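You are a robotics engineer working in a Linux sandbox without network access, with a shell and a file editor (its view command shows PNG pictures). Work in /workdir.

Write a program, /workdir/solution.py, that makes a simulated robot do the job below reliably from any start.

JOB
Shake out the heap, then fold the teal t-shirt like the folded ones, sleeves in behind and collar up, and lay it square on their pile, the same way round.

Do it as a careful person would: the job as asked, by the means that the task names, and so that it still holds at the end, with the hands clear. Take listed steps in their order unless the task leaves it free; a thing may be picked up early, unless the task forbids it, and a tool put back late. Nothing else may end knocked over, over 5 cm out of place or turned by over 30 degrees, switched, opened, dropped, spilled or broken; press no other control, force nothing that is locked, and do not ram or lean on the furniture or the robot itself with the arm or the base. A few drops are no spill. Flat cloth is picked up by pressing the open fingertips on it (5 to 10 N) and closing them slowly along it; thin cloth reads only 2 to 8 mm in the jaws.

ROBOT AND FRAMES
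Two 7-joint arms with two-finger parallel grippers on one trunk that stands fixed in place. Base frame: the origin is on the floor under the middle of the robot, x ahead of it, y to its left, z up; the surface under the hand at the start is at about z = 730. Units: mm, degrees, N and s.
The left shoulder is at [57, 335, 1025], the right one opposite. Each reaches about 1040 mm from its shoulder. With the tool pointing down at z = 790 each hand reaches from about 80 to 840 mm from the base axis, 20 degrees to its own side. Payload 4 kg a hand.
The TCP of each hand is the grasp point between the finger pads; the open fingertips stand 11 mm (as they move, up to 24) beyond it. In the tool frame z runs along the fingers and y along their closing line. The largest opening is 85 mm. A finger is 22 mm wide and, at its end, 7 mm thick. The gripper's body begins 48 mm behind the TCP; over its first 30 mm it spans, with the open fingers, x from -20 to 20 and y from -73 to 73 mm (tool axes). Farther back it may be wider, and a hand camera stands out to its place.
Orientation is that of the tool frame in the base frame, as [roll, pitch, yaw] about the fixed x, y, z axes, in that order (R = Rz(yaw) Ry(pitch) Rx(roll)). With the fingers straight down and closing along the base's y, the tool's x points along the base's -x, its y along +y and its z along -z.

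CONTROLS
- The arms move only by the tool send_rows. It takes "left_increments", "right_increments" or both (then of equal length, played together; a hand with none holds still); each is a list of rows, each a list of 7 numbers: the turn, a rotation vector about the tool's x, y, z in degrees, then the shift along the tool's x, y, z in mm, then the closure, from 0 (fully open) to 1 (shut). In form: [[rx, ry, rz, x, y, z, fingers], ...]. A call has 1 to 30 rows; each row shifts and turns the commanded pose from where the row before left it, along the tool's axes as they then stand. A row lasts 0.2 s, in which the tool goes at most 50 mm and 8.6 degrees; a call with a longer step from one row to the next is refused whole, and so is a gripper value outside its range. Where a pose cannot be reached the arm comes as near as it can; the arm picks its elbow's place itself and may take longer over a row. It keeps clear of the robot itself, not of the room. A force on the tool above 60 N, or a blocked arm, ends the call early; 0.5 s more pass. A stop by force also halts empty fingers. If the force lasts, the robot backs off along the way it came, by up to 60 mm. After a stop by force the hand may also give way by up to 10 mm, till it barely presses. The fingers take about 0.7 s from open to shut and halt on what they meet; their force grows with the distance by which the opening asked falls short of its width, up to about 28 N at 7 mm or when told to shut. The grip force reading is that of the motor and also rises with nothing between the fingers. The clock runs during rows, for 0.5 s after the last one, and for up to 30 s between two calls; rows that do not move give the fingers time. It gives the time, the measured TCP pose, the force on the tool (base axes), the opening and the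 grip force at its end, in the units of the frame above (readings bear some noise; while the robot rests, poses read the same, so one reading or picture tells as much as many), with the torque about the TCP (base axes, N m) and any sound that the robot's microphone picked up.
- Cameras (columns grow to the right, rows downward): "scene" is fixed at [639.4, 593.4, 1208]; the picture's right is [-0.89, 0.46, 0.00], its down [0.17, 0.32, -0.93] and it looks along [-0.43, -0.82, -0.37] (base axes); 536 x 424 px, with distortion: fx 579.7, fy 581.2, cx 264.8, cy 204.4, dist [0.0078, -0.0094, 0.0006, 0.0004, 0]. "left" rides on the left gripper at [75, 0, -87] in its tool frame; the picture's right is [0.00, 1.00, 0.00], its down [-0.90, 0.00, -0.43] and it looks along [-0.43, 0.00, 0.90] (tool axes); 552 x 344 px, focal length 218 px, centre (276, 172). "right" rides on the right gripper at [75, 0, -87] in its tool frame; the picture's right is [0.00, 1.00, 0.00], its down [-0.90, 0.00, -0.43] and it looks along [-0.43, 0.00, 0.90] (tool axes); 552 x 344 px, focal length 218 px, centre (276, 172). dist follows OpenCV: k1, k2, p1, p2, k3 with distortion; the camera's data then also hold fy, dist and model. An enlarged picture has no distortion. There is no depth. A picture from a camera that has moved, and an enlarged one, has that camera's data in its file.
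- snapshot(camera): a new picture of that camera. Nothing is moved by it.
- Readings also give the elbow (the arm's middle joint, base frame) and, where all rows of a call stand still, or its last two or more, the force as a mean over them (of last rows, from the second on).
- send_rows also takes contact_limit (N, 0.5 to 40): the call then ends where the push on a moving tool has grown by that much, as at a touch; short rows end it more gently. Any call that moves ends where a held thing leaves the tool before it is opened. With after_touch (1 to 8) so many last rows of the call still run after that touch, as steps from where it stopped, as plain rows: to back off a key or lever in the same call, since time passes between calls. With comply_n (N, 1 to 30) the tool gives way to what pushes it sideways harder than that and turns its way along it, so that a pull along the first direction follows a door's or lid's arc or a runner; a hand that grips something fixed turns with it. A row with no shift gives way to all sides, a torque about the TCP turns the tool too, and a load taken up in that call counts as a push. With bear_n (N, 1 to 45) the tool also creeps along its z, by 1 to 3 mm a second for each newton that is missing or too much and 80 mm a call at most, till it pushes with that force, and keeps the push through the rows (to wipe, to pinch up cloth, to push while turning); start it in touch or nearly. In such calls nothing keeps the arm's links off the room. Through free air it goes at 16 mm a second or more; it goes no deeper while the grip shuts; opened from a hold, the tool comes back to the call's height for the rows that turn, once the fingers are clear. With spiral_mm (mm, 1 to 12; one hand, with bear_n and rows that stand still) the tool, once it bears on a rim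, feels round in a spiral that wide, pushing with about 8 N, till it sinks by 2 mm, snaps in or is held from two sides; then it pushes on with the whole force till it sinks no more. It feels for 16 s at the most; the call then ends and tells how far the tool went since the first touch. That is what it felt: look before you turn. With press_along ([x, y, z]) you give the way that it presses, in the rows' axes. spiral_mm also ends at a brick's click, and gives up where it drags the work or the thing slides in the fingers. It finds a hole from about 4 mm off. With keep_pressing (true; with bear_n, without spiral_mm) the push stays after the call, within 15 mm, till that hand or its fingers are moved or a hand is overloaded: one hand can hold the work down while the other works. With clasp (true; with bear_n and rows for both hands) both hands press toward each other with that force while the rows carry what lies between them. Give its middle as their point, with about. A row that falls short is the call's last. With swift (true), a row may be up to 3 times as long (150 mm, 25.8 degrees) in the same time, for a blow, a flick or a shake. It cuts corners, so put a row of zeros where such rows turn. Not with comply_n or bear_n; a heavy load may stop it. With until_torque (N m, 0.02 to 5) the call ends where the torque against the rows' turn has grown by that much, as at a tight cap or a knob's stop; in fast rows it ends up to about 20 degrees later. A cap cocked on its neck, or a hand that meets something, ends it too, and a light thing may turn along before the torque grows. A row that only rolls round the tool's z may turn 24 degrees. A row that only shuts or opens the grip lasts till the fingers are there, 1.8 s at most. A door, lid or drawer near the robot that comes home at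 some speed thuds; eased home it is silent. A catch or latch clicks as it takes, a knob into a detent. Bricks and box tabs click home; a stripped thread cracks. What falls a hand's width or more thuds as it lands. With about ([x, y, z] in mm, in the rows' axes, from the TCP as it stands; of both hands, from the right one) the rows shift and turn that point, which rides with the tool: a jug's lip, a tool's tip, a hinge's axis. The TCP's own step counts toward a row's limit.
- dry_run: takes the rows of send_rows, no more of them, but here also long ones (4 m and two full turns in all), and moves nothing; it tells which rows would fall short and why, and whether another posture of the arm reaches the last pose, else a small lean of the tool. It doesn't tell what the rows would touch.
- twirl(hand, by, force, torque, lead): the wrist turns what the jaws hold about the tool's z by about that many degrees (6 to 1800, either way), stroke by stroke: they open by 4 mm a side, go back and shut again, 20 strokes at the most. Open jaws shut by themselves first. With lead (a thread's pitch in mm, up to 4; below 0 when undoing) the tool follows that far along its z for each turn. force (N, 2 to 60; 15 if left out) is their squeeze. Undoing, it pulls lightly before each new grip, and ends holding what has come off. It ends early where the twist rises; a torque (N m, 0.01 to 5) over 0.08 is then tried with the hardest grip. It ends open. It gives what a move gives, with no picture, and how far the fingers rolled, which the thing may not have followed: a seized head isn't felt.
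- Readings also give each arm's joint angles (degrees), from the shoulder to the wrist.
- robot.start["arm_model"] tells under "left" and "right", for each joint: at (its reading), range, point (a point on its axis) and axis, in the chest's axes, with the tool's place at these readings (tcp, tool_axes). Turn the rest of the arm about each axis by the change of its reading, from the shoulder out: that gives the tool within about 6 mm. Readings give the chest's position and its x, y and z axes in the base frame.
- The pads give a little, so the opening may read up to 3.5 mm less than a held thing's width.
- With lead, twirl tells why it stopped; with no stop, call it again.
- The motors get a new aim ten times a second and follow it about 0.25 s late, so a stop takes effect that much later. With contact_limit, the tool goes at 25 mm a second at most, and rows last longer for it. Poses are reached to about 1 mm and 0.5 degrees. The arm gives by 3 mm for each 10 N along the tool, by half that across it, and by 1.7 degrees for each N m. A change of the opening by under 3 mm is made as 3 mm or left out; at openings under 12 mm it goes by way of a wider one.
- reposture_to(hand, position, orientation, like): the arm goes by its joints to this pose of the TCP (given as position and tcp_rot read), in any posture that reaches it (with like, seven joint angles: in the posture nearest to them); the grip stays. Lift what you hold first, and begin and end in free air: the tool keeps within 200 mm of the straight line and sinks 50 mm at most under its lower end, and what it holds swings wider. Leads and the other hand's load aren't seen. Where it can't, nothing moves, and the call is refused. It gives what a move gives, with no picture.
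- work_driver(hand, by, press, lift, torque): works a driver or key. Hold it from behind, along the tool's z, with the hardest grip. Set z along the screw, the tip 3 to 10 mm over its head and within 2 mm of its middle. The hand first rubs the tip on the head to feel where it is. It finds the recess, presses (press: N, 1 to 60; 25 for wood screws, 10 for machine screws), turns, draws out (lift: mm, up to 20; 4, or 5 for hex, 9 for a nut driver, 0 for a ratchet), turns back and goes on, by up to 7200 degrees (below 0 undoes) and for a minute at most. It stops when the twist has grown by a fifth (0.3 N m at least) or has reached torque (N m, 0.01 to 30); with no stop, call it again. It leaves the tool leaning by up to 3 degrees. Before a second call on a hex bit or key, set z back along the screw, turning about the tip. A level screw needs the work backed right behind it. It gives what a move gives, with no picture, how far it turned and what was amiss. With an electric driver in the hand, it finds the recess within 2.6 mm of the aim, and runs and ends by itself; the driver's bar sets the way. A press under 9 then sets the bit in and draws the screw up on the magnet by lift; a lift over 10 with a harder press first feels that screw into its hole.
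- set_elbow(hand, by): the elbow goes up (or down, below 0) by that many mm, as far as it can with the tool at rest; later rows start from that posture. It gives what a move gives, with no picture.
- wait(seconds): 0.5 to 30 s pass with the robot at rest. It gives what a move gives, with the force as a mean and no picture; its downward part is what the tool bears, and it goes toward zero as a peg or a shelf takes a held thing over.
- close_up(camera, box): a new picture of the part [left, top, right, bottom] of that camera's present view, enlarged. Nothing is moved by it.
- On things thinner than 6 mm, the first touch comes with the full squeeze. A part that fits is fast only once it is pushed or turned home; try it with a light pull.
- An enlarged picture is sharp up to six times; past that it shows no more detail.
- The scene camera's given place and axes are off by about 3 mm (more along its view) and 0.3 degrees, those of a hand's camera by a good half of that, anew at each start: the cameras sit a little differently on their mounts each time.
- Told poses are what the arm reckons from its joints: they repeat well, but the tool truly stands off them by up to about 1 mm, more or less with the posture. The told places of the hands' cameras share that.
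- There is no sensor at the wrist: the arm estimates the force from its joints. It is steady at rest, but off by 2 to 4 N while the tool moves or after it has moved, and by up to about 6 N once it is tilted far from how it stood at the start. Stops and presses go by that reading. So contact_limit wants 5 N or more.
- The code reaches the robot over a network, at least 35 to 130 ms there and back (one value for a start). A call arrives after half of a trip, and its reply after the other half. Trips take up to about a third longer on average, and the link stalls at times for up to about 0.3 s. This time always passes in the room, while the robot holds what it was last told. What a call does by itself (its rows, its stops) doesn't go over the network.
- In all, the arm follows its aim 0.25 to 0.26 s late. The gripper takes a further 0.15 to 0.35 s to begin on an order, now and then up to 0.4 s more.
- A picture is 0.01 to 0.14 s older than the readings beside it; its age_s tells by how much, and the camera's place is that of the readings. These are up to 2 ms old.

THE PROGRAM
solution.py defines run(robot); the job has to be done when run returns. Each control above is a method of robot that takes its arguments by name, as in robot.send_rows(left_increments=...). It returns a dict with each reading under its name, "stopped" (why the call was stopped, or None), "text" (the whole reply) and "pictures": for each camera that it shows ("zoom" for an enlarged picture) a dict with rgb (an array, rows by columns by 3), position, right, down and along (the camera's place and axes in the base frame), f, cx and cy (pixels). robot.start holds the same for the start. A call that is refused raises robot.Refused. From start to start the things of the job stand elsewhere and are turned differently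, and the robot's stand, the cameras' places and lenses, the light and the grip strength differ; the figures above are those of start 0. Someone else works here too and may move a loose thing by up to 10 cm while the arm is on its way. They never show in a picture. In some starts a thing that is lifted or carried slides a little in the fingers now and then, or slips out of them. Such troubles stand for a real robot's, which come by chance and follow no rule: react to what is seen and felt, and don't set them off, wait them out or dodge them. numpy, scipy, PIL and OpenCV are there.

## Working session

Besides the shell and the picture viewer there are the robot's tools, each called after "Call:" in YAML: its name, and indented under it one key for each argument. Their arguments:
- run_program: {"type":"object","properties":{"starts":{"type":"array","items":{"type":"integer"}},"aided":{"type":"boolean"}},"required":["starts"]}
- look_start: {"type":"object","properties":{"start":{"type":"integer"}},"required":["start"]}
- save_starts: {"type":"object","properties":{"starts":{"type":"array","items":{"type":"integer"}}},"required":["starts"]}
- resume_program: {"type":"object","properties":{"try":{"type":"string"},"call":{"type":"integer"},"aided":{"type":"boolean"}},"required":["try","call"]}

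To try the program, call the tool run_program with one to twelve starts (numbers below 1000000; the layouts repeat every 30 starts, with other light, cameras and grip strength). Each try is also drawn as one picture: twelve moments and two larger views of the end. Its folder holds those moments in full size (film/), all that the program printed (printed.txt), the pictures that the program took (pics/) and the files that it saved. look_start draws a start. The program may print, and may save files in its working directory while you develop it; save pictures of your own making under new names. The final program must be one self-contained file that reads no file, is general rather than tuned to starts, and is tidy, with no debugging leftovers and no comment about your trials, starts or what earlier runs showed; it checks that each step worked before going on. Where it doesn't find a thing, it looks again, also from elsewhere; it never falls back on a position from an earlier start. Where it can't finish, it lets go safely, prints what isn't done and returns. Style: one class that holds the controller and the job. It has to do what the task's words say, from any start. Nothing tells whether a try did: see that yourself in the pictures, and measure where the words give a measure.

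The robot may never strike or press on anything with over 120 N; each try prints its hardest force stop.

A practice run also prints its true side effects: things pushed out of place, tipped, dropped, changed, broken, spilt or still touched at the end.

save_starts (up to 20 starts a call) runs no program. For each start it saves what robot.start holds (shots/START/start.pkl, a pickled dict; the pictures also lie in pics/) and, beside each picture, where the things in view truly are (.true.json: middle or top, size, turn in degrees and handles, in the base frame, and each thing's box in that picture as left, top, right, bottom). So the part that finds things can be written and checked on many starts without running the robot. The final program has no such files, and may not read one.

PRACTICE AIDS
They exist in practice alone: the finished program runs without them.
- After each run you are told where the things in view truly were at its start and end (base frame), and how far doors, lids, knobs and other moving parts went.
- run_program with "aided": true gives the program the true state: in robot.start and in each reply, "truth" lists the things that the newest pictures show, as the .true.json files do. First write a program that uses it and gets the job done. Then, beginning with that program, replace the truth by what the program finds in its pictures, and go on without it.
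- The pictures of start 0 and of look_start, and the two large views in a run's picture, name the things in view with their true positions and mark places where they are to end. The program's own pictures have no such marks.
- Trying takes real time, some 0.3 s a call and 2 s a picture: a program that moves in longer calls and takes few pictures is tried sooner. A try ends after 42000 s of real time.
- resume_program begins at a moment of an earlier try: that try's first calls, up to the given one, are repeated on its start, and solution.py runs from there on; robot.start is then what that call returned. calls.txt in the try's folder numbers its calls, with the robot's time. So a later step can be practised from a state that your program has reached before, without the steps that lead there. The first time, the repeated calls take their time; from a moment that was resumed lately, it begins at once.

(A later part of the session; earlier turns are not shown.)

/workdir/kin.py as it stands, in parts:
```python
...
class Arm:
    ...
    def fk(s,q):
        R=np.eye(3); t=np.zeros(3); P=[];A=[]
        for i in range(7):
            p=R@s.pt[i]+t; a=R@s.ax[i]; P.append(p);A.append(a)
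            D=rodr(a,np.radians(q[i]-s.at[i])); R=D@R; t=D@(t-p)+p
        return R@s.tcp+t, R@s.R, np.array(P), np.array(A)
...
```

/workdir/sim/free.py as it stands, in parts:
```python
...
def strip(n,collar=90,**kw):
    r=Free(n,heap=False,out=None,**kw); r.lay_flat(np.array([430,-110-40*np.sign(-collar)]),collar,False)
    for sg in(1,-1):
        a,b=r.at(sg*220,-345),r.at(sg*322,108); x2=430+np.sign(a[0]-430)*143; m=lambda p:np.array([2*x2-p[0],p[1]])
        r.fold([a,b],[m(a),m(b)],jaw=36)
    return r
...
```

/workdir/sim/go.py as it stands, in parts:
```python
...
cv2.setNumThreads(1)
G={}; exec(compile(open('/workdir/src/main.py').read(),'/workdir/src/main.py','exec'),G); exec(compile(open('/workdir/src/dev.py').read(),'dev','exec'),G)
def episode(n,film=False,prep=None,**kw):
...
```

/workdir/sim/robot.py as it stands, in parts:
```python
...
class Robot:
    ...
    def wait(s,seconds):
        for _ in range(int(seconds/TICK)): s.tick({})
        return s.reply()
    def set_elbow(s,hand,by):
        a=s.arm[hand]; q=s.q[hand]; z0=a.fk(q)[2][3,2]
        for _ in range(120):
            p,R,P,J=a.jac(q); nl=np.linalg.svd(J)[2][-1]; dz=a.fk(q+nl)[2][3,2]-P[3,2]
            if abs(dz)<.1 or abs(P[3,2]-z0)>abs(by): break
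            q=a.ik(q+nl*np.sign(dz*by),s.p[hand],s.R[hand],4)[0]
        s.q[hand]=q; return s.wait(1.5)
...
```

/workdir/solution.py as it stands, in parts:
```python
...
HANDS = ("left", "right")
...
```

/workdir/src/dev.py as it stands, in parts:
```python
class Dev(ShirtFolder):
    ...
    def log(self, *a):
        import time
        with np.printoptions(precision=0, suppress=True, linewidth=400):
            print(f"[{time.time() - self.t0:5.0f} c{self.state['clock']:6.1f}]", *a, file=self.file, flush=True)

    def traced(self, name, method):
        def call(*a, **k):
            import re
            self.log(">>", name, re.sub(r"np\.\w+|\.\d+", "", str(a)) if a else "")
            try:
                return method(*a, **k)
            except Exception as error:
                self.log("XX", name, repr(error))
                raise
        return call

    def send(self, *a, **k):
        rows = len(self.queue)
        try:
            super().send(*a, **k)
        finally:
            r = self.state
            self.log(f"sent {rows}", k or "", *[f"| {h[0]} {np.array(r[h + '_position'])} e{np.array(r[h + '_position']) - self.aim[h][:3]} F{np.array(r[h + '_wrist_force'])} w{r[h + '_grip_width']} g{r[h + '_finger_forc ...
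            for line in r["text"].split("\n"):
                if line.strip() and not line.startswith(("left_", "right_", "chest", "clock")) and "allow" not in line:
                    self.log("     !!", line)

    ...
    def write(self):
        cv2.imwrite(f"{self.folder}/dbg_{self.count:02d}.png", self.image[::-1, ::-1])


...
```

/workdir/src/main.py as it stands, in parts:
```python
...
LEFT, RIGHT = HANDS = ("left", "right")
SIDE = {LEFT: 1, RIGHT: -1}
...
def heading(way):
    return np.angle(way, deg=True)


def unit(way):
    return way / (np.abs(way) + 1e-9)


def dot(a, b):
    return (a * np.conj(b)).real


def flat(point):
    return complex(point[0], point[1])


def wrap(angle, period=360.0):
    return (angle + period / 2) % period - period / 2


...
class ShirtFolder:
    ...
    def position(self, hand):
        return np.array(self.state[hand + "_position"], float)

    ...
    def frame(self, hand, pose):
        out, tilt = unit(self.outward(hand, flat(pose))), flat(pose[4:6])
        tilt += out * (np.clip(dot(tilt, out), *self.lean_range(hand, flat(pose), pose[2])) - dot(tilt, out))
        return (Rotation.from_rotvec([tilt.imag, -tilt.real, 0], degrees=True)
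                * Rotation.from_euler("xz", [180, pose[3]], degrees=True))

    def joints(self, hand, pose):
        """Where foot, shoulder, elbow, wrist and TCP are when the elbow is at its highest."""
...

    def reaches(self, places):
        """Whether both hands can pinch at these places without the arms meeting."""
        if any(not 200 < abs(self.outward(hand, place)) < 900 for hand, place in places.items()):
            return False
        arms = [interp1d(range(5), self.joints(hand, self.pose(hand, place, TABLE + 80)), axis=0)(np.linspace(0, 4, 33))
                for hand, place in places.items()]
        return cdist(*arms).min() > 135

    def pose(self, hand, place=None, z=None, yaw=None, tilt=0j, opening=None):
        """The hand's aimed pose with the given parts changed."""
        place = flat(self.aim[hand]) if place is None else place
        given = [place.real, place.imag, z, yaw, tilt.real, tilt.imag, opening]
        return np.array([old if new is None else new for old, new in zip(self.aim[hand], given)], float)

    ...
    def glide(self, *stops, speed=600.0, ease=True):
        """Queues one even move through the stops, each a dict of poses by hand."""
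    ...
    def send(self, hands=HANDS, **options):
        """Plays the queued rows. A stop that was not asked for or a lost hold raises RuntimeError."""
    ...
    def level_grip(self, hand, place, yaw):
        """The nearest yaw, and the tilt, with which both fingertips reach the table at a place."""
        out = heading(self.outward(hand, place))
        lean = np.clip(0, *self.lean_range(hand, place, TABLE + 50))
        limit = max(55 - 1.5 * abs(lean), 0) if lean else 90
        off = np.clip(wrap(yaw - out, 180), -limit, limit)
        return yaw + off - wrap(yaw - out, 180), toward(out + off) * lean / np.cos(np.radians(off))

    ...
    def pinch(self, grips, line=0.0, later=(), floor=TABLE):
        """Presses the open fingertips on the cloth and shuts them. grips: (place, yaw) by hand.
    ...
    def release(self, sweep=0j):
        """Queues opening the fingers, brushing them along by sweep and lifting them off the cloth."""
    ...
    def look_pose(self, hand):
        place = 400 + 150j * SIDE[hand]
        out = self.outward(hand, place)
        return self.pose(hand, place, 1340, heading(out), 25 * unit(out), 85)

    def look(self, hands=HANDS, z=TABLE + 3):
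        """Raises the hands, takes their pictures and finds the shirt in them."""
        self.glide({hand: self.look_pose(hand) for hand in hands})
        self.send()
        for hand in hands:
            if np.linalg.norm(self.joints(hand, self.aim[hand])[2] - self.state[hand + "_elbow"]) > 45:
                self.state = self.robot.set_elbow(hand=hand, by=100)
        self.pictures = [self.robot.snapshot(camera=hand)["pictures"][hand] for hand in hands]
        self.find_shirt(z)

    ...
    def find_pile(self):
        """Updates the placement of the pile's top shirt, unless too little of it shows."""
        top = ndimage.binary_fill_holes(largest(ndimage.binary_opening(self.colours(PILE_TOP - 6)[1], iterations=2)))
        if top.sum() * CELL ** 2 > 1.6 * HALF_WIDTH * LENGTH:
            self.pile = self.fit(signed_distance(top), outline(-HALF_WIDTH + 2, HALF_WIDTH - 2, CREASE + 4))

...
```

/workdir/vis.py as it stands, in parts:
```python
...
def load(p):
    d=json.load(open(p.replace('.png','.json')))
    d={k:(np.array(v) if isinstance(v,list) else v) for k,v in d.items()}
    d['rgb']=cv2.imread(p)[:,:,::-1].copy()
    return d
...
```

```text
[   76 c  56.7]    ## right upper WALL [  57. -335. 1025.] [ 337. -492. 1298.]
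[   81 c  63.3]    ## right upper WALL [  55. -330. 1025.] [  49. -505. 1407.]
[   83 c  65.0] sent 35  | l [ 399.8  149.6 1340.1] e[-0.2 -0.4  0.1] F[ 0.4 -1.   0.1] w85.0 g0.0 q[-41.8   1.5 -70.8  55.7   1.6  98.8   0.3] el[ 1.99601777  4.53130237 -0.39505454] | r [ 400.1 -149
[   84 c  65.0] >> fold_first_side 
[   84 c  65.0]    misfit (432-17j) 100 within12 0.25 within25 0.27 max 322 beyond 2 up False
[   84 c  65.0] >> shake_out 
[   84 c  65.0]    misfit (432-17j) 100 within12 0.25 within25 0.27 max 322 beyond 2 up False
[   84 c  65.0] >> lay_by_diagonal 
[   84 c  65.0] >> pinch ({'right': ((256-8j), (-56))},)
[   84 c  67.9] sent 10  | l [ 400.  150. 1340.] e[0. 0. 0.] F[ 2.   0.2 -0.9] w85.0 g0.0 q[-42.    1.5 -70.7  55.7   1.4  98.8   0.4] el[ 1.79601777  4.33130237 -0.39505454] | r [256.6  -7.9 763.9] e
[   86 c  70.1] sent 8 {'bear_n': 8} | l [ 400.  150. 1340.] e[0. 0. 0.] F[ 1.  -0.5  1.1] w85.0 g0.0 q[-42.    1.5 -70.7  55.7   1.4  98.8   0.4] el[ 1.79601777  4.33130237 -0.39505454] | r [256.6  -
[   86 c  70.1] >> hang_and_trail (840,)
[   87 c  70.1]    ## SELF left cam right fore 5 at [ 400.  150. 1340.] [ 337.   13. 1032.]
[   97 c  76.7] sent 30  | l [ 400.  150. 1340.] e[0. 0. 0.] F[-1.1  1.6  0.9] w85.0 g0.0 q[-42.    1.5 -70.7  55.7   1.4  98.8   0.5] el[ 1.79601777  4.33130237 -0.39505454] | r [ 299.7 -380.   840. 
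[   98 c  76.7] >> pinch ({'right': ((450-174j), (49))},)
[  102 c  80.5] sent 15  | l [ 400.  150. 1340.] e[0. 0. 0.] F[-0.2  0.8 -0.8] w85.0 g0.0 q[-42.    1.5 -70.7  55.7   1.4  98.8   0.4] el[ 1.79601777  4.33130237 -0.39505454] | r [ 450.1 -174.1  764.2
[  104 c  82.8] sent 8 {'bear_n': 8} | l [ 400.  150. 1340.] e[0. 0. 0.] F[1.  1.5 0.6] w85.0 g0.0 q[-42.    1.5 -70.7  55.7   1.4  98.8   0.4] el[ 1.79601777  4.33130237 -0.39505454] | r [ 450.1 -174
[  104 c  82.8] >> hang_and_trail (980,)
[  114 c  89.0] sent 28  | l [ 400.  150. 1340.] e[0. 0. 0.] F[0.2 0.  1.1] w85.0 g0.0 q[-42.    1.5 -70.7  55.7   1.4  98.8   0.4] el[ 1.79601777  4.33130237 -0.39505454] | r [ 299.8 -379.9  979.9] e
[  115 c  89.0] >> pinch ({'left': ((370-204j), (49))}, (49), [((450+0j), 110, 700)])
[  118 c  92.0] sent 11  | l [ 370.  -204.4  764.3] e[ 0.  -0.4  0.3] F[-0.9 -0.3 -0.3] w40.0 g0.0 q[ 36.7  72.3 -61.1  64.5  60.4  73.4  38.4] el[147.70543817  74.3197087  -86.11181956] | r [ 300. -3
[  121 c  94.2] sent 8 {'bear_n': 8} | l [ 370.  -204.4  758.9] e[ 0.   0.  -5.4] F[1.  1.1 6.8] w7.0 g20.0 q[ 36.7  72.3 -61.1  64.5  60.4  73.4  38.4] el[147.76827555  74.4420836  -85.98996658] | r 
[  121 c  94.2] >> hang_and_lay ((380-85j), 110, 440, 790)
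[  125 c  96.7] sent 9  | l [ 706.1  188.9 1209.6] e[-0.03087688  0.41545995 -0.4       ] F[ 1.5  3.6 -3.1] w7.0 g20.0 q[ -0.8  43.9 -62.9  26.9  51.1  97.1  44.9] el[ 36.86892372  65.00197888 -24.172
[  131 c 100.9] sent 25 {'contact_limit': 6} | l [ 673.6  278.1 1209.8] e[0. 0. 0.] F[ 2.8 -2.4 -2.7] w7.0 g20.0 q[ -8.   42.8 -63.3  25.9  49.7 105.7  52.4] el[ 28.97168464  66.53877902 -24.27608164]
[  141 c 108.5] sent 31  | l [ 400.  150. 1340.] e[0. 0. 0.] F[ 1.1 -0.7 -1. ] w85.0 g0.0 q[-49.6   7.6 -92.2  55.7  13.1  99.4  -7.7] el[27.49601777 39.33130237 -3.29505454] | r [ 400.  -150.1 1340. 
[  142 c 111.5] >> shake_out 
[  142 c 111.5]    misfit (120-186j) -157 within12 0.27 within25 0.34 max 330 beyond 33 up False
[  142 c 111.5] >> lay_by_corners 
[  142 c 111.5] >> pinch ({'left': ((346+128j), (113)), 'right': ((510-258j), (113))}, (113), [((260-140j), 90, 470), ((890-140j), 90, 470)])
[  142 c 111.5]    ## right upper WALL [  57. -334. 1025.] [ 214. -454. 1396.]
[  142 c 114.3] sent 10  | l [346.3 127.9 763.9] e[ 0.3 -0.1 -0.1] F[-0.1  0.4  1.1] w40.0 g0.0 q[  6.2  43.5 -41.1 123.7  55.1  33.5 -21.9] el[ 89.93272388 113.26964068 -34.82942004] | r [ 510.  -257
[  142 c 114.3]    ## right upper WALL [  58. -335. 1025.] [ 380. -479. 1254.]
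[  144 c 116.6] sent 8 {'bear_n': 8} | l [346.3 127.9 763.2] e[ 0.   0.  -0.7] F[ 0.2  0.4 10.6] w10.0 g20.0 q[  6.2  43.5 -41.1 123.7  55.1  33.5 -21.9] el[ 89.73582226 113.33166682 -34.68936974] | r
[  144 c 116.6] >> hang_and_lay ((260-140j), 90, 630, 470)
[  144 c 116.6]    ## right upper WALL [  58. -335. 1025.] [ 362. -484. 1275.]
[  147 c 119.0] sent 9  | l [ 789.7   69.6 1400.3] e[-0.3         0.18030775  0.3       ] F[-3.1 -0.9 -0.2] w10.0 g20.0 q[  5.8  38.5 -60.1  26.7  54.8  61.7  57. ] el[ 42.03455508  56.473165   -18.71
[  149 c 120.6] sent 3 {'contact_limit': 6} | l [ 790.   95. 1400.] e[0. 0. 0.] F[-3.6 -6.1 -0.7] w10.0 g20.0 q[  4.2  38.1 -60.3  25.9  54.4  63.9  59.4] el[ 40.43494626  56.10097258 -18.8792076 ] | 
[  153 c 120.6]    ## right upper WALL [  58. -335. 1025.] [ 311. -470. 1333.]
[  158 c 127.3]    ## right upper WALL [  55. -328. 1025.] [  -9. -457. 1420.]
[  159 c 128.9] sent 35  | l [ 400.   150.4 1340. ] e[0.  0.4 0. ] F[-0.7  1.1  1.2] w85.0 g0.0 q[-49.6   2.9 -81.4  55.8   4.1  98.7  -1.3] el[ 6.29601777 12.63130237 -0.69505454] | r [ 400.1 -149.8 
[  160 c 128.9] >> fold_first_side 
[  160 c 128.9]    misfit (430+7j) 96 within12 0.27 within25 0.29 max 419 beyond 3 up False
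[  160 c 128.9] >> shake_out 
[  160 c 128.9]    misfit (430+7j) 96 within12 0.27 within25 0.29 max 419 beyond 3 up False
[  160 c 128.9] >> lay_by_corners 
[  160 c 128.9] >> lay_by_diagonal 
[  160 c 128.9] >> pinch ({'right': ((248+112j), (-74))},)
[  161 c 131.8] sent 10  | l [ 400.  150. 1340.] e[0. 0. 0.] F[ 0.6 -0.3 -0. ] w85.0 g0.0 q[-49.3   3.  -81.4  55.7   4.3  98.7  -1.4] el[ 6.99601777 13.13130237 -0.69505454] | r [248.1 111.6 763.8] e
[  162 c 134.0] sent 8 {'bear_n': 8} | l [ 400.  150. 1340.] e[0. 0. 0.] F[ 1.1 -2.9 -1.1] w85.0 g0.0 q[-49.3   3.  -81.4  55.7   4.3  98.7  -1.4] el[ 6.99601777 13.13130237 -0.69505454] | r [248.1 11
[  162 c 134.0] >> hang_and_trail (840,)
[  163 c 134.0]    ## SELF left wrist right fore 7 at [ 400.  150. 1340.] [273. 112. 947.]
[  171 c 140.7] sent 30  | l [ 400.  150. 1340.] e[0. 0. 0.] F[-0.6 -1.6 -0.4] w85.0 g0.0 q[-49.3   3.  -81.4  55.7   4.3  98.7  -1.5] el[ 6.89601777 13.13130237 -0.69505454] | r [ 300.1 -379.9  840.3
[  171 c 140.7] >> pinch ({'right': ((460-106j), (49))},)
[  175 c 144.4] sent 15  | l [ 400.  150. 1340.] e[0. 0. 0.] F[-0.3  0.3  1.1] w85.0 g0.0 q[-49.3   3.  -81.4  55.7   4.3  98.7  -1.5] el[ 6.89601777 13.13130237 -0.69505454] | r [ 459.9 -106.   763.8
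[  176 c 146.7] sent 8 {'bear_n': 8} | l [ 400.  150. 1340.] e[0. 0. 0.] F[-0.4 -2.   0.3] w85.0 g0.0 q[-49.3   3.  -81.4  55.7   4.3  98.7  -1.5] el[ 6.89601777 13.13130237 -0.69505454] | r [ 459.9 -
[  176 c 146.7] >> hang_and_trail (980,)
[  184 c 152.9] sent 28  | l [ 400.  150. 1340.] e[0. 0. 0.] F[ 0.6 -0.6 -0.9] w85.0 g0.0 q[-49.3   3.  -81.4  55.7   4.3  98.7  -1.4] el[ 6.99601777 13.13130237 -0.69505454] | r [ 300.1 -379.9  980.2
[  185 c 152.9] >> pinch ({'left': ((472-142j), (49))}, (49), [((450+0j), 110, 700)])
[  187 c 155.9] sent 11  | l [ 472.  -142.5  764.3] e[ 0.  -0.5  0.3] F[ 2.   1.3 -1.1] w40.0 g0.0 q[ 26.3  73.6 -62.6  61.8  61.8  75.1  50.2] el[128.50902655  98.96576949 -88.06885655] | r [ 300. -3
< truncated lines 131-144 >
...  195 c 162.2]    ## right upper WALL [  55. -327. 1025.] [ -31. -451. 1418.]
[  195 c 165.0] sent 10  | l [ 400.  150. 1340.] e[0. 0. 0.] F[ 0.   1.7 -0.8] w85.0 g0.0 q[-50.6   5.2 -87.5  55.7   8.4  99.   -4.3] el[15.99601777 25.83130237 -1.59505454] | r [ 256.2 -482.9  764.2
[  195 c 165.0]    ## right upper WALL [  55. -331. 1025.] [  90. -644. 1303.]
[  195 c 165.0]    ## right closes without pressing
[  195 c 167.3] sent 8 {'bear_n': 8} | l [ 400.  150. 1340.] e[0. 0. 0.] F[0.5 1.7 0.9] w85.0 g0.0 q[-50.6   5.2 -87.5  55.7   8.4  99.   -4.3] el[15.99601777 25.83130237 -1.59505454] | r [ 256.  -481
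[  195 c 167.3] XX pinch RuntimeError('the right hand is empty')
[  195 c 167.3] XX lay_by_diagonal RuntimeError('the right hand is empty')
[  195 c 167.3] XX shake_out RuntimeError('the right hand is empty')
[  195 c 167.3] XX fold_first_side RuntimeError('the right hand is empty')
[  195 c 167.3] >> put_down 
[  195 c 167.3]    ## right upper WALL [  55. -331. 1025.] [  99. -650. 1295.]
[  195 c 170.7] sent 14  | l [ 400.  150. 1340.] e[0. 0. 0.] F[-2.1  0.3  1.2] w85.0 g0.0 q[-50.5   5.2 -87.5  55.7   8.4  99.   -4.4] el[15.89601777 25.73130237 -1.59505454] | r [ 400.1 -150.4 1340.1
[  196 c 170.7] >> fold_first_side 
[  196 c 170.7]    misfit (434-396j) 161 within12 0.20 within25 0.28 max 447 beyond 8 up False
[  196 c 170.7] >> shake_out 
[  196 c 170.7]    misfit (434-396j) 161 within12 0.20 within25 0.28 max 447 beyond 8 up False
[  196 c 170.7] >> lay_by_diagonal 
[  196 c 170.7] >> pinch ({'right': ((256-480j), (94))},)
[  196 c 170.7]    ## right upper WALL [  55. -328. 1025.] [  -7. -476. 1414.]
[  196 c 173.6] sent 10  | l [ 400.  150. 1340.] e[0. 0. 0.] F[-0.1 -0.3 -0.4] w85.0 g0.0 q[-50.6   5.2 -87.5  55.7   8.4  99.   -4.3] el[15.99601777 25.73130237 -1.59505454] | r [ 256.4 -482.3  763.9
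[  196 c 173.6]    ## right upper WALL [  55. -331. 1025.] [ 125. -597. 1343.]
[  197 c 175.9] sent 8 {'bear_n': 8} | l [ 400.  150. 1340.] e[0. 0. 0.] F[-1.3  0.6  1.9] w85.0 g0.0 q[-50.6   5.2 -87.5  55.7   8.4  99.   -4.3] el[15.99601777 25.73130237 -1.59505454] | r [ 256.3 -
[  197 c 175.9] >> hang_and_trail (840,)
[  198 c 175.9]    ## right upper WALL [  55. -331. 1025.] [  91. -568. 1371.]
[  208 c 183.5] sent 32  | l [ 400.  150. 1340.] e[0. 0. 0.] F[1.6 1.3 1. ] w85.0 g0.0 q[-50.5   5.2 -87.5  55.7   8.4  99.   -4.3] el[15.89601777 25.73130237 -1.59505454] | r [ 300. -380.  840.] e[0.
[  208 c 183.5] >> pinch ({'right': ((594-126j), (49))},)
[  211 c 187.5] sent 16  | l [ 400.  150. 1340.] e[0. 0. 0.] F[ 0.6 -2.4  1. ] w85.0 g0.0 q[-50.6   5.2 -87.5  55.7   8.4  99.   -4.3] el[15.99601777 25.83130237 -1.59505454] | r [ 593.8 -125.8  763.8
[  212 c 189.7] sent 8 {'bear_n': 8} | l [ 400.  150. 1340.] e[0. 0. 0.] F[ 1.7  1.3 -0.7] w85.0 g0.0 q[-50.6   5.2 -87.5  55.7   8.4  99.   -4.3] el[15.99601777 25.83130237 -1.59505454] | r [ 593.7 -
[  212 c 189.7] >> hang_and_trail (980,)
[  221 c 196.0] sent 28  | l [ 400.  150. 1340.] e[0. 0. 0.] F[-1.   1.6  2. ] w85.0 g0.0 q[-50.5   5.2 -87.5  55.7   8.4  99.   -4.4] el[15.89601777 25.73130237 -1.59505454] | r [ 300.4 -380.2  980.1
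[  222 c 196.0] >> pinch ({'left': ((438-160j), (49))}, (49), [((450+0j), 110, 700)])
[  224 c 198.9] sent 11  | l [ 437.9 -160.6  764.3] e[-0.1 -0.6  0.3] F[-0.6  1.2  0.5] w40.0 g0.0 q[ 29.   73.2 -62.8  64.1  62.1  74.5  45.5] el[138.56749578  93.9493165  -90.92457602] | r [ 300. -3
[  227 c 201.2] sent 8 {'bear_n': 8} | l [ 437.9 -160.6  761.1] e[ 0.   0.  -3.2] F[-0.7  1.2  9.1] w8.5 g20.0 q[ 29.   73.2 -62.8  64.1  62.1  74.5  45.5] el[138.70456017  94.19186133 -90.7450404 ] |
[  227 c 201.2] >> hang_and_lay ((380-85j), 110, 440, 790)
[  230 c 203.5] sent 8  | l [ 698.   211.5 1209.7] e[ 0.13293062  0.31083543 -0.3       ] F[-1.6 -1.5 -0.6] w8.5 g20.0 q[ -2.6  43.9 -64.7  26.3  52.2 100.   46.6] el[ 36.01806404  65.96745436 -25.254
[  234 c 207.3] sent 23 {'contact_limit': 6} | l [ 670.   288.4 1209.8] e[0. 0. 0.] F[ 3.3 -3.6  0.9] w8.5 g20.0 q[ -9.2  43.  -65.2  25.9  51.  106.8  53. ] el[ 28.46463838  68.47482521 -25.22733682]
[  238 c 207.3]    ## right upper WALL [  58. -335. 1025.] [ 366. -467. 1279.]
[  242 c 214.7] sent 31  | l [ 400.   149.9 1340. ] e[ 0.  -0.1  0. ] F[ 0.7  1.5 -0.1] w85.0 g0.0 q[-48.4   8.6 -93.4  55.6  15.   99.8  -9. ] el[33.09601777 44.23130237 -4.19505454] | r [ 400. -150.
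[  243 c 217.7] >> shake_out 
[  243 c 217.7]    misfit (677-5j) 18 within12 0.29 within25 0.34 max 467 beyond 35 up False
[  243 c 217.7] >> lay_by_corners 
[  243 c 217.7] >> pinch ({'left': ((292+94j), (111)), 'right': ((442-296j), (111))}, (111), [((260-140j), 90, 470), ((890-140j), 90, 470)])
[  243 c 217.7]    ## right upper WALL [  55. -333. 1025.] [ 127. -463. 1419.]
[  244 c 220.6] sent 10  | l [291.9  94.4 764. ] e[-0.1  0.4  0. ] F[-1.1  1.9  0.7] w40.0 g0.0 q[-109.3  -40.  -139.3  127.5  -53.3   31.4   80.2] el[-88.56438624 -98.2905656  -27.76521521] | r [ 442
[  244 c 220.6]    ## right upper WALL [  57. -334. 1025.] [ 347. -535. 1254.]
[  245 c 222.9] sent 8 {'bear_n': 8} | l [291.9  94.4 761.1] e[ 0.   0.  -2.9] F[ 2.2 -0.5  9.8] w8.5 g20.0 q[-109.3  -40.  -139.3  127.5  -53.3   31.4   80.3] el[-88.5888684  -98.47602496 -27.8445187
[  245 c 222.9] >> hang_and_lay ((260-140j), 90, 630, 470)
[  245 c 222.9]    ## right upper WALL [  57. -334. 1025.] [ 326. -538. 1277.]
[  249 c 225.5] sent 10  | l [ 790.2   68.5 1399.8] e[ 0.2        -0.44694303 -0.2       ] F[ 0.5  0.4 -1.4] w8.5 g20.0 q[-150.4  -35.5 -130.7   26.8  -46.8   61.6   83.8] el[ -7.37021574 -62.41193337
[  250 c 227.2] sent 3 {'contact_limit': 6} | l [ 790.   95. 1400.] e[0. 0. 0.] F[-1.5 -2.6 -0.8] w8.5 g20.0 q[-152.3  -34.9 -130.5   26.5  -46.5   63.7   85.4] el[ -5.46505374 -61.79902742 -11.179207
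[  254 c 227.2]    ## right upper WALL [  57. -335. 1025.] [ 319. -482. 1320.]
[  258 c 233.8]    ## right upper WALL [  55. -329. 1025.] [  10. -496. 1409.]
[  260 c 235.5] sent 35  | l [ 399.7  150.  1340.1] e[-0.3  0.   0.1] F[-1.1 -2.  -0.5] w85.0 g0.0 q[-49.4   2.7 -80.8  55.8   3.7  98.7  -1. ] el[ 5.19601777 11.03130237 -0.59505454] | r [ 400.  -149
[  260 c 235.5] >> fold_first_side 
[  261 c 235.5]    misfit (421-277j) -94 within12 0.24 within25 0.26 max 436 beyond 5 up False
[  261 c 235.5] >> shake_out 
[  261 c 235.5]    misfit (421-277j) -94 within12 0.24 within25 0.26 max 436 beyond 5 up False
[  261 c 235.5] >> lay_by_diagonal 
[  261 c 235.5] >> pinch ({'right': ((256-412j), (117))},)
[  261 c 235.5]    ## right upper WALL [  55. -329. 1025.] [   7. -487. 1412.]
[  261 c 238.3] sent 10  | l [ 400.  150. 1340.] e[0. 0. 0.] F[ 1.7 -1.3 -0.6] w85.0 g0.0 q[-49.1   2.8 -80.7  55.8   3.9  98.7  -1.2] el[ 5.79601777 11.63130237 -0.59505454] | r [ 258.9 -417.1  765. 
[  261 c 238.3]    ## right upper WALL [  55. -331. 1025.] [ 128. -694. 1224.]
[  262 c 240.6] sent 8 {'bear_n': 8} | l [ 400.  150. 1340.] e[0. 0. 0.] F[-1.4  0.6  0.7] w85.0 g0.0 q[-49.1   2.8 -80.7  55.8   3.9  98.7  -1.2] el[ 5.79601777 11.63130237 -0.59505454] | r [ 258.1 -
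[  262 c 240.6] >> hang_and_trail (840,)
[  262 c 240.6]    ## right upper WALL [  55. -331. 1025.] [ 108. -668. 1271.]
[  272 c 248.1] sent 31  | l [ 400.  150. 1340.] e[0. 0. 0.] F[-0.1 -1.4  0. ] w85.0 g0.0 q[-49.2   2.8 -80.7  55.8   3.9  98.7  -1.1] el[ 5.79601777 11.73130237 -0.59505454] | r [ 300. -380.  840.] e
[  273 c 248.1] >> pinch ({'right': ((592-74j), (49))},)
[  276 c 252.0] sent 16  | l [ 400.  150. 1340.] e[0. 0. 0.] F[-0.1  0.2 -1. ] w85.0 g0.0 q[-49.1   2.8 -80.7  55.8   3.9  98.7  -1.2] el[ 5.79601777 11.63130237 -0.59505454] | r [592.2 -74.2 764. ] e
[  278 c 254.3] sent 8 {'bear_n': 8} | l [ 400.  150. 1340.] e[0. 0. 0.] F[-0.5 -1.3 -0.7] w85.0 g0.0 q[-49.1   2.8 -80.7  55.8   3.9  98.7  -1.2] el[ 5.79601777 11.63130237 -0.59505454] | r [592.2 -7
[  278 c 254.3] >> hang_and_trail (980,)
[  285 c 260.3] sent 27  | l [ 400.  150. 1340.] e[0. 0. 0.] F[-1.   1.6  1. ] w85.0 g0.0 q[-49.2   2.8 -80.7  55.8   3.9  98.7  -1.2] el[ 5.79601777 11.73130237 -0.59505454] | r [ 299.7 -379.7  980. 
[  286 c 260.3] >> pinch ({'left': ((486-254j), (75))}, (49), [((450+0j), 110, 700)])
[  288 c 263.1] sent 10  | l [ 487.2 -252.2  764.1] e[0.75041443 0.04746791 0.1       ] F[2.1 0.  0.3] w40.0 g0.0 q[ 41.7  80.6 -60.   29.7  56.6  80.7  37.4] el[ 70.25285414  47.16160708 -38.4070138 
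[  290 c 265.3] sent 8 {'bear_n': 8} | l [ 487.1 -252.7  758.8] e[-0.1 -0.5 -5.3] F[ 2.2 -0.8  8.9] w7.0 g20.0 q[ 41.7  80.6 -60.   29.7  56.6  80.7  37.5] el[ 69.93284362  47.22559074 -37.58300041] |
[  290 c 265.3] >> hang_and_lay ((380-85j), 110, 440, 790)
[  293 c 267.8] sent 9  | l [ 701.7  200.6 1209.8] e[-0.0607659   0.10867872 -0.2       ] F[ 1.3 -1.  -1.2] w7.0 g20.0 q[ -1.7  43.4 -62.1  27.   50.   98.1  19.7] el[ 34.7386389   65.09314611 -23.085
[  297 c 271.6] sent 24 {'contact_limit': 6} | l [ 672.9  279.6 1209.9] e[0. 0. 0.] F[ 5.1 -4.6 -1.1] w7.0 g20.0 q[ -8.1  42.6 -62.4  26.   48.8 105.7  26.4] el[ 26.63408227  66.16319507 -22.47912988]
[  302 c 271.6]    ## right upper WALL [  58. -335. 1025.] [ 366. -460. 1283.]
[  308 c 279.1] sent 31  | l [ 400.  150. 1340.] e[0. 0. 0.] F[-0.5 -1.  -0.8] w85.0 g0.0 q[-45.   12.3 -98.9  55.6  22.2 101.3 -14.1] el[54.59601777 61.93130237 -8.69505454] | r [ 400. -150. 1340.] e
[  309 c 280.6] >> shake_out 
[  309 c 280.6]    misfit (570-57j) -53 within12 0.25 within25 0.31 max 419 beyond 9 up False
[  309 c 280.6] >> lay_by_diagonal 
[  309 c 280.6] >> pinch ({'right': ((258+104j), (-57))},)
[  309 c 283.5] sent 10  | l [ 400.  150. 1340.] e[0. 0. 0.] F[-0.6 -2.7 -0.6] w85.0 g0.0 q[-49.3   4.  -83.7  55.6   6.2  98.9  -2.8] el[11.29601777 18.63130237 -0.99505454] | r [258.1 104.3 764.1] e
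[  311 c 285.7] sent 8 {'bear_n': 8} | l [ 400.  150. 1340.] e[0. 0. 0.] F[-0.1 -0.4  2.2] w85.0 g0.0 q[-49.3   4.  -83.7  55.6   6.2  98.9  -2.8] el[11.29601777 18.63130237 -0.99505454] | r [258.1 10
[  311 c 285.7] >> hang_and_trail (840,)
[  311 c 285.7]    ## SELF left grip right fore -25 at [ 400.  150. 1340.] [282. 105. 945.]
[  320 c 292.3] sent 30  | l [ 400.  150. 1340.] e[0. 0. 0.] F[ 0.1 -0.3  1.4] w85.0 g0.0 q[-49.4   4.  -83.7  55.6   6.2  98.9  -2.8] el[11.29601777 18.63130237 -0.99505454] | r [ 299.8 -380.1  839.7
[  320 c 292.3] >> pinch ({'right': ((582-36j), (49))},)
[  324 c 296.3] sent 16  | l [ 400.  150. 1340.] e[0. 0. 0.] F[ 0.2  1.6 -2.9] w85.0 g0.0 q[-49.3   4.  -83.7  55.6   6.2  98.9  -2.8] el[11.19601777 18.53130237 -0.99505454] | r [582.1 -36.1 764.3] e
[  326 c 298.6] sent 8 {'bear_n': 8} | l [ 400.  150. 1340.] e[0. 0. 0.] F[ 1.1  1.8 -0.2] w85.0 g0.0 q[-49.3   4.  -83.7  55.6   6.2  98.9  -2.8] el[11.19601777 18.53130237 -0.99505454] | r [582.1 -3
[  326 c 298.6] >> hang_and_trail (980,)
[  334 c 304.6] sent 27  | l [ 400.  150. 1340.] e[0. 0. 0.] F[-0.5 -0.9 -1.4] w85.0 g0.0 q[-49.3   4.  -83.7  55.6   6.2  98.9  -2.8] el[11.29601777 18.63130237 -0.99505454] | r [ 299.8 -380.1  979.7
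[  335 c 304.6] >> pinch ({'left': ((622-34j), (49))}, (49), [((450+0j), 110, 700)])
[  337 c 307.6] sent 11  | l [622.  -33.2 763.7] e[ 0.   0.8 -0.3] F[-1.4 -0.7 -1.8] w40.0 g0.0 q[ 15.4  77.4 -63.5  47.3  62.5  80.1  73.2] el[ 77.66344991 105.38245484 -73.19027274] | r [ 300. -380.
[  339 c 309.8] sent 8 {'bear_n': 8} | l [622.  -33.2 756.7] e[ 0.  0. -7.] F[-0.9 -0.4  4.4] w5.5 g20.0 q[ 15.3  77.4 -63.5  47.5  62.5  80.   73.2] el[ 77.68833875 105.57485606 -73.25163019] | r [ 3
[  339 c 309.8] >> hang_and_lay ((380-85j), 110, 440, 790)
[  342 c 312.0] sent 8  | l [ 666.2  297.7 1210. ] e[-0.19168699  0.03293306  0.        ] F[ 0.1  0.1 -1.2] w5.5 g20.0 q[-10.4  42.9 -66.1  26.4  51.4 107.3  53.4] el[ 28.18949618  70.45305676 -25.934
[  345 c 316.4] sent 14 {'contact_limit': 6} | l [ 634.2  385.7 1209.9] e[0. 0. 0.] F[ 4.3 -6.1 -0.9] w5.5 g20.0 q[-21.2  41.5 -67.6  29.7  49.6 110.4  60.1] el[ 21.72511106  82.26571921 -30.72631462]
[  354 c 324.1] sent 32  | l [ 400.1  149.9 1339.9] e[ 0.1 -0.1 -0.1] F[-1.3  1.6  0.3] w85.0 g0.0 q[-76.   -3.5 -92.2  55.6  -8.4  99.5   8.2] el[-14.70398223 -34.26869763  -1.59505454] | r [ 399.9 -
[  354 c 324.1] >> shake_out 
[  355 c 324.1]    misfit (180-71j) 145 within12 0.27 within25 0.32 max 269 beyond 73 up False
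[  355 c 324.1] >> lay_by_corners 
[  355 c 324.1] >> pinch ({'left': ((304+186j), (133)), 'right': ((584-110j), (133))}, (133), [((290-172j), 100, 500), ((935-172j), 100, 500)])
[  355 c 327.1] sent 11  | l [303.5 186.  764.1] e[-0.5  0.   0.1] F[-2.8 -0.7 -0.7] w40.0 g0.0 q[  6.8  36.7 -31.8 136.1  58.8  21.6 -43.9] el[ 58.84328783  87.49574945 -17.24949847] | r [ 584.5 -110
[  356 c 329.4] sent 8 {'bear_n': 8} | l [303.5 186.  758.9] e[ 0.   0.  -5.2] F[ 0.1 -2.7 10. ] w7.0 g20.0 q[  6.8  36.7 -31.8 136.1  58.8  21.6 -43.9] el[ 59.14071506  87.55084566 -17.39165496] | r 
[  356 c 329.4] >> hang_and_lay ((290-172j), 100, 645, 500)
[  360 c 332.0] sent 10  | l [ 777.1  120.8 1414.5] e[ 0.58865535 -0.20541211 -0.5       ] F[-4.6 -2.1 -1.4] w7.0 g20.0 q[  1.9  36.3 -61.8  26.   54.5  66.4  51.1] el[ 40.97352736  57.12439272 -19.28
[  362 c 334.5] sent 5 {'contact_limit': 6} | l [ 768.5  166.2 1415.1] e[-0.03606468 -0.03547242  0.1       ] F[-2.4 -6.6 -5.3] w7.0 g20.0 q[ -1.6  34.9 -62.3  25.7  53.6  70.3  54.7] el[ 36.83060399 
[  370 c 342.9] sent 35  | l [ 399.8  149.6 1340.2] e[-0.2 -0.4  0.2] F[ 1.6  2.  -0.9] w85.0 g0.0 q[-49.5   6.7 -90.2  55.6  11.4  99.3  -6.5] el[23.39601777 34.03130237 -2.59505454] | r [ 400.3 -149
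[  371 c 342.9] >> fold_first_side 
[  371 c 342.9]    misfit (444+5j) 108 within12 0.27 within25 0.30 max 337 beyond 18 up False
[  371 c 342.9] >> shake_out 
[  371 c 342.9]    misfit (444+5j) 108 within12 0.27 within25 0.30 max 337 beyond 18 up False
[  371 c 342.9] >> lay_by_corners 
[  372 c 342.9] >> pinch ({'left': ((638-270j), (-29)), 'right': ((344-396j), (25))}, (25), [((260-140j), 90, 470), ((890-140j), 90, 470)])
[  372 c 346.0] sent 11  | l [ 629.1 -265.1  764. ] e[-0.04826425 -0.10192616  0.        ] F[-0.4  1.4 -0.6] w40.0 g0.0 q[ 39.5  78.7 -44.5  33.4  60.3  57.5 -39.5] el[ 60.28457236  47.01226464 -22.64
[  373 c 348.2] sent 8 {'bear_n': 8} | l [ 633.8 -267.7  754.5] e[ 4.7 -2.6 -9.5] F[-1.6 -0.4 10.6] w5.5 g20.0 q[ 39.5  78.7 -44.5  33.4  60.3  57.5 -39.3] el[ 60.41509007  47.0675201  -22.66060193] |
[  373 c 348.2] >> hang_and_lay ((260-140j), 90, 630, 470)
[  376 c 350.9] sent 10  | l [ 789.9   19.  1399.9] e[-0.1         0.36731106 -0.1       ] F[ 1.5 -1.2 -0.6] w5.5 g20.0 q[ 10.6  38.8 -52.8  26.8  49.2  56.6 -70.4] el[ 37.81174926  50.82517396 -13.80
[  377 c 353.1] sent 8 {'contact_limit': 6} | l [ 789.9   59.  1399.9] e[0. 0. 0.] F[ 0.1 -8.   0.8] w5.5 g20.0 q[  7.7  37.7 -53.2  26.6  48.5  59.9 -67.3] el[ 34.91797154  51.95516422 -13.34909206] 
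[  385 c 359.5] sent 29  | l [260.   58.5 904. ] e[ 0.         -0.30002515  0.        ] F[ 0.  -2.4 -1.6] w40.0 g0.0 q[   8.4   27.4  -61.   117.2   30.3   52.8 -120.7] el[122.95869401  68.57638918 -2
```

```bash
cd /workdir; cat > tmp/k.py <<'E'
import sys; sys.path.insert(0,'/workdir')
from kin import *
np.set_printoptions(precision=1,suppress=True,linewidth=200)
for h in('left','right'):
    a=Arm(h); print(h,a.rng.tolist())
    for q in([0,30,0,60,0,90,0],[30,30,0,60,0,90,0],[0,30,0,60,0,90,40],[0,30,20,60,0,90,0],[0,0,0,0,0,0,0]):
        p,R,P,A=a.fk(q); print(q,p,'x',R[:,0].round(2),'z',R[:,2].round(2),'elbow',P[3],'wrist',P[5])
E
python3 tmp/k.py; python3 - <<'E'
import pickle
for i in range(0,30,4):
    s=pickle.load(open(f'/workdir/shots/{i}/start.pkl','rb')); print(s['left_joint angles'],s['right_joint angles'],s['chest position'],s['chest axes'][0])
E
```

```text
left [[-175.0, 175.0], [-126.0, 126.0], [-175.0, 175.0], [2.0, 145.0], [-175.0, 175.0], [-117.0, 117.0], [-175.0, 175.0]]
[0, 30, 0, 60, 0, 90, 0] [ 584.9  328.6 1079.7] x [ 1. -0. -0.] z [-0.  0. -1.] elbow [ 270.4  335.3 1389.2] wrist [ 584.9  328.8 1389.2]
[30, 30, 0, 60, 0, 90, 0] [ 513.9   66.3 1079.7] x [ 0.9 -0.5 -0. ] z [-0.  0. -1.] elbow [ 244.9  229.4 1389.2] wrist [ 513.9   66.5 1389.2]
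[0, 30, 0, 60, 0, 90, 40] [ 584.9  328.5 1079.7] x [ 0.8 -0.6 -0. ] z [-0.  0. -1.] elbow [ 270.4  335.3 1389.2] wrist [ 584.9  328.8 1389.2]
[0, 30, 20, 60, 0, 90, 0] [ 566.5  475.5 1090.3] x [0.9 0.3 0. ] z [-0.   0.2 -1. ] elbow [ 272.3  335.7 1388.1] wrist [ 574.5  422.7 1395.2]
[0, 0, 0, 0, 0, 0, 0] [  59.9  328.6 2069.5] x [-1. -0.  0.] z [ 0. -0.  1.] elbow [  60.   335.3 1445.5] wrist [  60.   328.7 1760. ]
right [[-175.0, 175.0], [-126.0, 126.0], [-175.0, 175.0], [2.0, 145.0], [-175.0, 175.0], [-117.0, 117.0], [-175.0, 175.0]]
[0, 30, 0, 60, 0, 90, 0] [ 584.7 -328.7 1079.8] x [ 1. -0.  0.] z [ 0. -0. -1.] elbow [ 270.3 -335.4 1389.2] wrist [ 584.7 -328.9 1389.3]
[30, 30, 0, 60, 0, 90, 0] [ 513.7  -66.5 1079.8] x [0.9 0.5 0. ] z [ 0.  0. -1.] elbow [ 244.9 -229.5 1389.2] wrist [ 513.9  -66.7 1389.3]
[0, 30, 0, 60, 0, 90, 40] [ 584.7 -328.7 1079.8] x [0.8 0.6 0. ] z [ 0. -0. -1.] elbow [ 270.3 -335.4 1389.2] wrist [ 584.7 -328.9 1389.3]
[0, 30, 20, 60, 0, 90, 0] [ 566.3 -475.5 1090.4] x [ 0.9 -0.3  0. ] z [-0.  -0.2 -1. ] elbow [ 272.2 -335.8 1388.1] wrist [ 574.3 -422.8 1395.3]
[0, 0, 0, 0, 0, 0, 0] [  59.9 -328.7 2069.5] x [-1.  0. -0.] z [-0. -0.  1.] elbow [  60.  -335.4 1445.6] wrist [  59.9 -328.9 1760. ]
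[-30.5, 25.3, -79.0, 82.9, 24.9, 91.8, 133.4] [-28.9, 27.4, -62.1, 82.9, 24.3, 83.9, 146.9] [0.1, -0.1, 1024.8] [1.0, 0.0004, 0.0]
[-10.5, 29.7, -47.5, 76.3, 21.6, 83.2, 144.3] [-15.8, 28.1, -50.1, 79.4, 21.4, 82.1, 146.3] [-0.0, 0.0, 1024.9] [1.0, 0.0004, 0.0]
[-6.6, 14.3, -38.2, 82.7, 8.8, 86.0, 148.7] [-5.9, 18.0, -42.1, 84.6, 12.1, 82.0, 143.6] [-0.2, 0.1, 1024.9] [1.0, 0.0004, 0.0]
[-7.2, 9.8, -31.7, 84.8, 5.1, 86.9, 155.6] [-8.6, 17.6, -45.6, 80.8, 12.5, 86.7, 143.6] [-0.1, -0.0, 1024.9] [1.0, 0.0004, 0.0]
[-14.2, 9.4, -38.2, 87.0, 5.8, 85.6, 155.9] [19.1, 21.4, -18.6, 74.8, 6.7, 84.9, 142.9] [-0.0, 0.0, 1024.7] [1.0, 0.0, 0.0]
[-17.0, 30.7, -54.1, 81.2, 24.8, 80.5, 142.8] [1.3, 16.9, -34.2, 76.0, 9.4, 89.9, 145.5] [0.2, 0.2, 1024.9] [1.0, 0.0004, 0.0]
[-10.5, 32.1, -48.7, 79.8, 24.0, 78.8, 141.5] [-20.8, 33.8, -53.3, 81.4, 27.1, 78.1, 146.7] [-0.0, 0.2, 1024.8] [1.0, 0.0, 0.0]
[-27.5, 21.9, -51.2, 86.4, 17.2, 79.8, 155.3] [13.5, 20.0, -24.7, 70.5, 8.2, 91.2, 143.3] [0.0, -0.0, 1024.8] [1.0, 0.0004, 0.0]
```

```bash
cd /workdir; grep -h -A1 "move open" runs/006_start{0,2,3,5,6,9,10,12}/printed.txt | cut -c1-40 | tr '\n' ' '; echo; python3 - <<'E'
s=open('src/main.py').read()
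s=s.replace('''    def reaches(self, places):''','''    def go(self, hand, pose):
        """Takes a free hand to a pose by its joints, with the elbow high and a little inward."""
        _, shoulder, elbow, wrist, tcp = self.joints(hand, pose)
        out = unit(flat(wrist - shoulder))
        upper, fore, tool = (np.degrees(np.arctan2(dot(flat(link), out), link[2])) for link in (elbow - shoulder, wrist - elbow, tcp - wrist))
        like = [-SIDE[hand] * heading(out), upper, 8, fore - upper, 0, wrap(tool - fore), SIDE[hand] * (heading(out) - pose[3])]
        self.state = self.robot.reposture_to(hand=hand, position=pose[:3].tolist(), like=[float(angle) for angle in like],
                                             orientation=self.frame(hand, pose).as_euler("xyz", degrees=True).tolist())
        self.aim = {**self.aim, hand: pose}

    def reaches(self, places):''')
open('src/main.py','w').write(s)
d=open('src/dev.py').read()
d=d.replace('''        with np.printoptions(precision=0, suppress=True, linewidth=400):
            print(f"[{time.time() - self.t0:5.0f} c{self.state['clock']:6.1f}]", *a, file=self.file, flush=True)
''','''        print(f"[{time.time() - self.t0:5.0f} c{self.state['clock']:6.1f}]", *a, file=self.file, flush=True)

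    def report(self, *a):
        r, v = self.state, lambda x: ",".join(f"{k:.0f}" for k in x)
        self.log(*a, *[f"| {h[0]} {v(r[h + '_position'])} e{v(self.position(h) - self.aim[h][:3])} F{v(r[h + '_wrist_force'])} w{r[h + '_grip_width']} g{r[h + '_finger_force']:.0f} q{v(r[h + '_joint angles'])} el{v(r[h + '_elbow'] - self.joints(h, self.aim[h])[2])}" for h in HANDS])
        for line in r["text"].split("\\n"):
            if line.strip() and not line.startswith(("left_", "right_", "chest", "clock")) and "allow" not in line:
                self.log("     !!", line)

    def go(self, *a, **k):
        super().go(*a, **k)
        self.report("went", a[0])
''')
i=d.index("            r = self.state\n            self.log(f\"sent"); j=d.index("    def look(")
d=d[:i]+'            self.report(f"sent {rows}", *k)\n\n'+d[j:]
open('src/dev.py','w').write(d)
E
cat > tmp/e5.py <<'E'


class T(Dev):
    def work(s):
        for h in HANDS: s.go(h, s.look_pose(h))
        s.look(); s.find_pile(); s.log(s.pile)
        g = {RIGHT: (640 - 410j, 90), LEFT: (740 + 130j, 90)}
        for h, (p, y) in g.items(): s.go(h, s.pose(h, p, 900, y))
        try: s.pinch(g, 90)
        except RuntimeError as e: s.log(e)
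        s.report('after'); s.state = s.robot.wait(seconds=1); s.report('waited')
        s.release(-25); s.send()
        for h in HANDS: s.go(h, s.look_pose(h))
        g = {RIGHT: (290 - 420j, 90), LEFT: (860 + 40j, 90)}
        for h, (p, y) in g.items():
            y, t = s.level_grip(h, p, y); s.go(h, s.pose(h, p, 900, y, t))
        try: s.pinch(g, 90)
        except RuntimeError as e: s.log(e)
        s.release(); s.send()
        s.state = s.robot.set_elbow(hand=RIGHT, by=100); s.report('elbow')
        s.go(RIGHT, s.aim[RIGHT])
        s.glide({h: s.look_pose(h) for h in HANDS}); s.send()
        for h in HANDS: s.go(h, s.look_pose(h))
        r = s.robot.dry_run(right_increments=[[0, 0, 0, 0, -300, 0, 0]]); s.log({k: v for k, v in r.items() if k != 'pictures'})
        s.go(RIGHT, s.pose(RIGHT, 260 + 200j, 1000, 20)); 
        try: s.go(LEFT, s.pose(LEFT, 720 + 130j, 1000, 20))
        except Exception as e: s.log('refused', e)


def run(robot):
    T(robot).work()
E
cat src/main.py src/dev.py tmp/e5.py > solution.py
```

```text
[  5807 c 123.0] move open | l [261.4, 3      !! left hand out of reach, approach -- [  5478 c 114.7] move open | l [263.6, 3      !! left hand out of reach, approach -- [  5388 c 103.9] move open | l [258.7, 2      !! the right upper arm leant on som -- [  5376 c 116.0] move open | l [263.4, 2      !! left hand out of reach, approach -- [  5398 c 113.6] move open | l [262.6, 3      !! left hand out of reach, approach -- [  5650 c 114.1] move open | l [549.1, 2      !! the right upper arm leant on som -- [  5449 c 111.3] move open | l [260.1, 2 [  5464 c 113.9] move  | l [476.7, 149.0 -- [  4864 c 106.3] move open | l [261.5, 2 [  4878 c 109.0] move  | l [473.5, 148.9 
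```

Call:
run_program:
  starts: [3,8]

```text
start 3: the program ran to its end; ended at 94 s after 25 calls; force stops 0; side effects: none; picture: runs/007_start3/film.png
truly, at the start (base frame, mm): teal t-shirt middle [446.0, 32.0, 784.0], its own corners (two of the hem, then the upper outer ends) [[528.0, -7.0, 732.0], [503.0, 10.0, 732.0], [534.0, 80.0, 756.0], [523.0, 73.0, 731.0]], the middle of its top edge [416.0, 41.0, 817.0], 10% lying open; folded purple t-shirt middle [389.0, 443.0, 759.0], turned -89.0 degrees; folded grey t-shirt middle [406.0, 448.0, 739.0], turned -91.0 degrees
truly, at the end (base frame, mm): teal t-shirt middle [446.0, 32.0, 784.0], its own corners (two of the hem, then the upper outer ends) [[528.0, -7.0, 732.0], [503.0, 10.0, 732.0], [534.0, 80.0, 756.0], [523.0, 73.0, 731.0]], the middle of its top edge [416.0, 41.0, 817.0], 10% lying open; folded purple t-shirt middle [389.0, 443.0, 759.0], turned -89.0 degrees; folded grey t-shirt middle [406.0, 448.0, 739.0], turned -91.0 degrees

start 8: the program ran to its end; ended at 89 s after 25 calls; force stops 0; side effects: none; picture: runs/007_start8/film.png
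truly, at the start (base frame, mm): teal t-shirt middle [446.0, 32.0, 784.0], its own corners (two of the hem, then the upper outer ends) [[528.0, -7.0, 732.0], [503.0, 11.0, 732.0], [534.0, 80.0, 756.0], [523.0, 73.0, 731.0]], the middle of its top edge [416.0, 42.0, 817.0], 10% lying open; folded purple t-shirt middle [425.0, 383.0, 759.0], turned -85.0 degrees; folded grey t-shirt middle [440.0, 393.0, 739.0], turned -87.0 degrees
truly, at the end (base frame, mm): teal t-shirt middle [446.0, 32.0, 784.0], its own corners (two of the hem, then the upper outer ends) [[528.0, -7.0, 732.0], [503.0, 11.0, 732.0], [534.0, 80.0, 756.0], [523.0, 73.0, 731.0]], the middle of its top edge [416.0, 42.0, 817.0], 10% lying open; folded purple t-shirt middle [425.0, 383.0, 759.0], turned -85.0 degrees; folded grey t-shirt middle [440.0, 393.0, 739.0], turned -87.0 degrees
```

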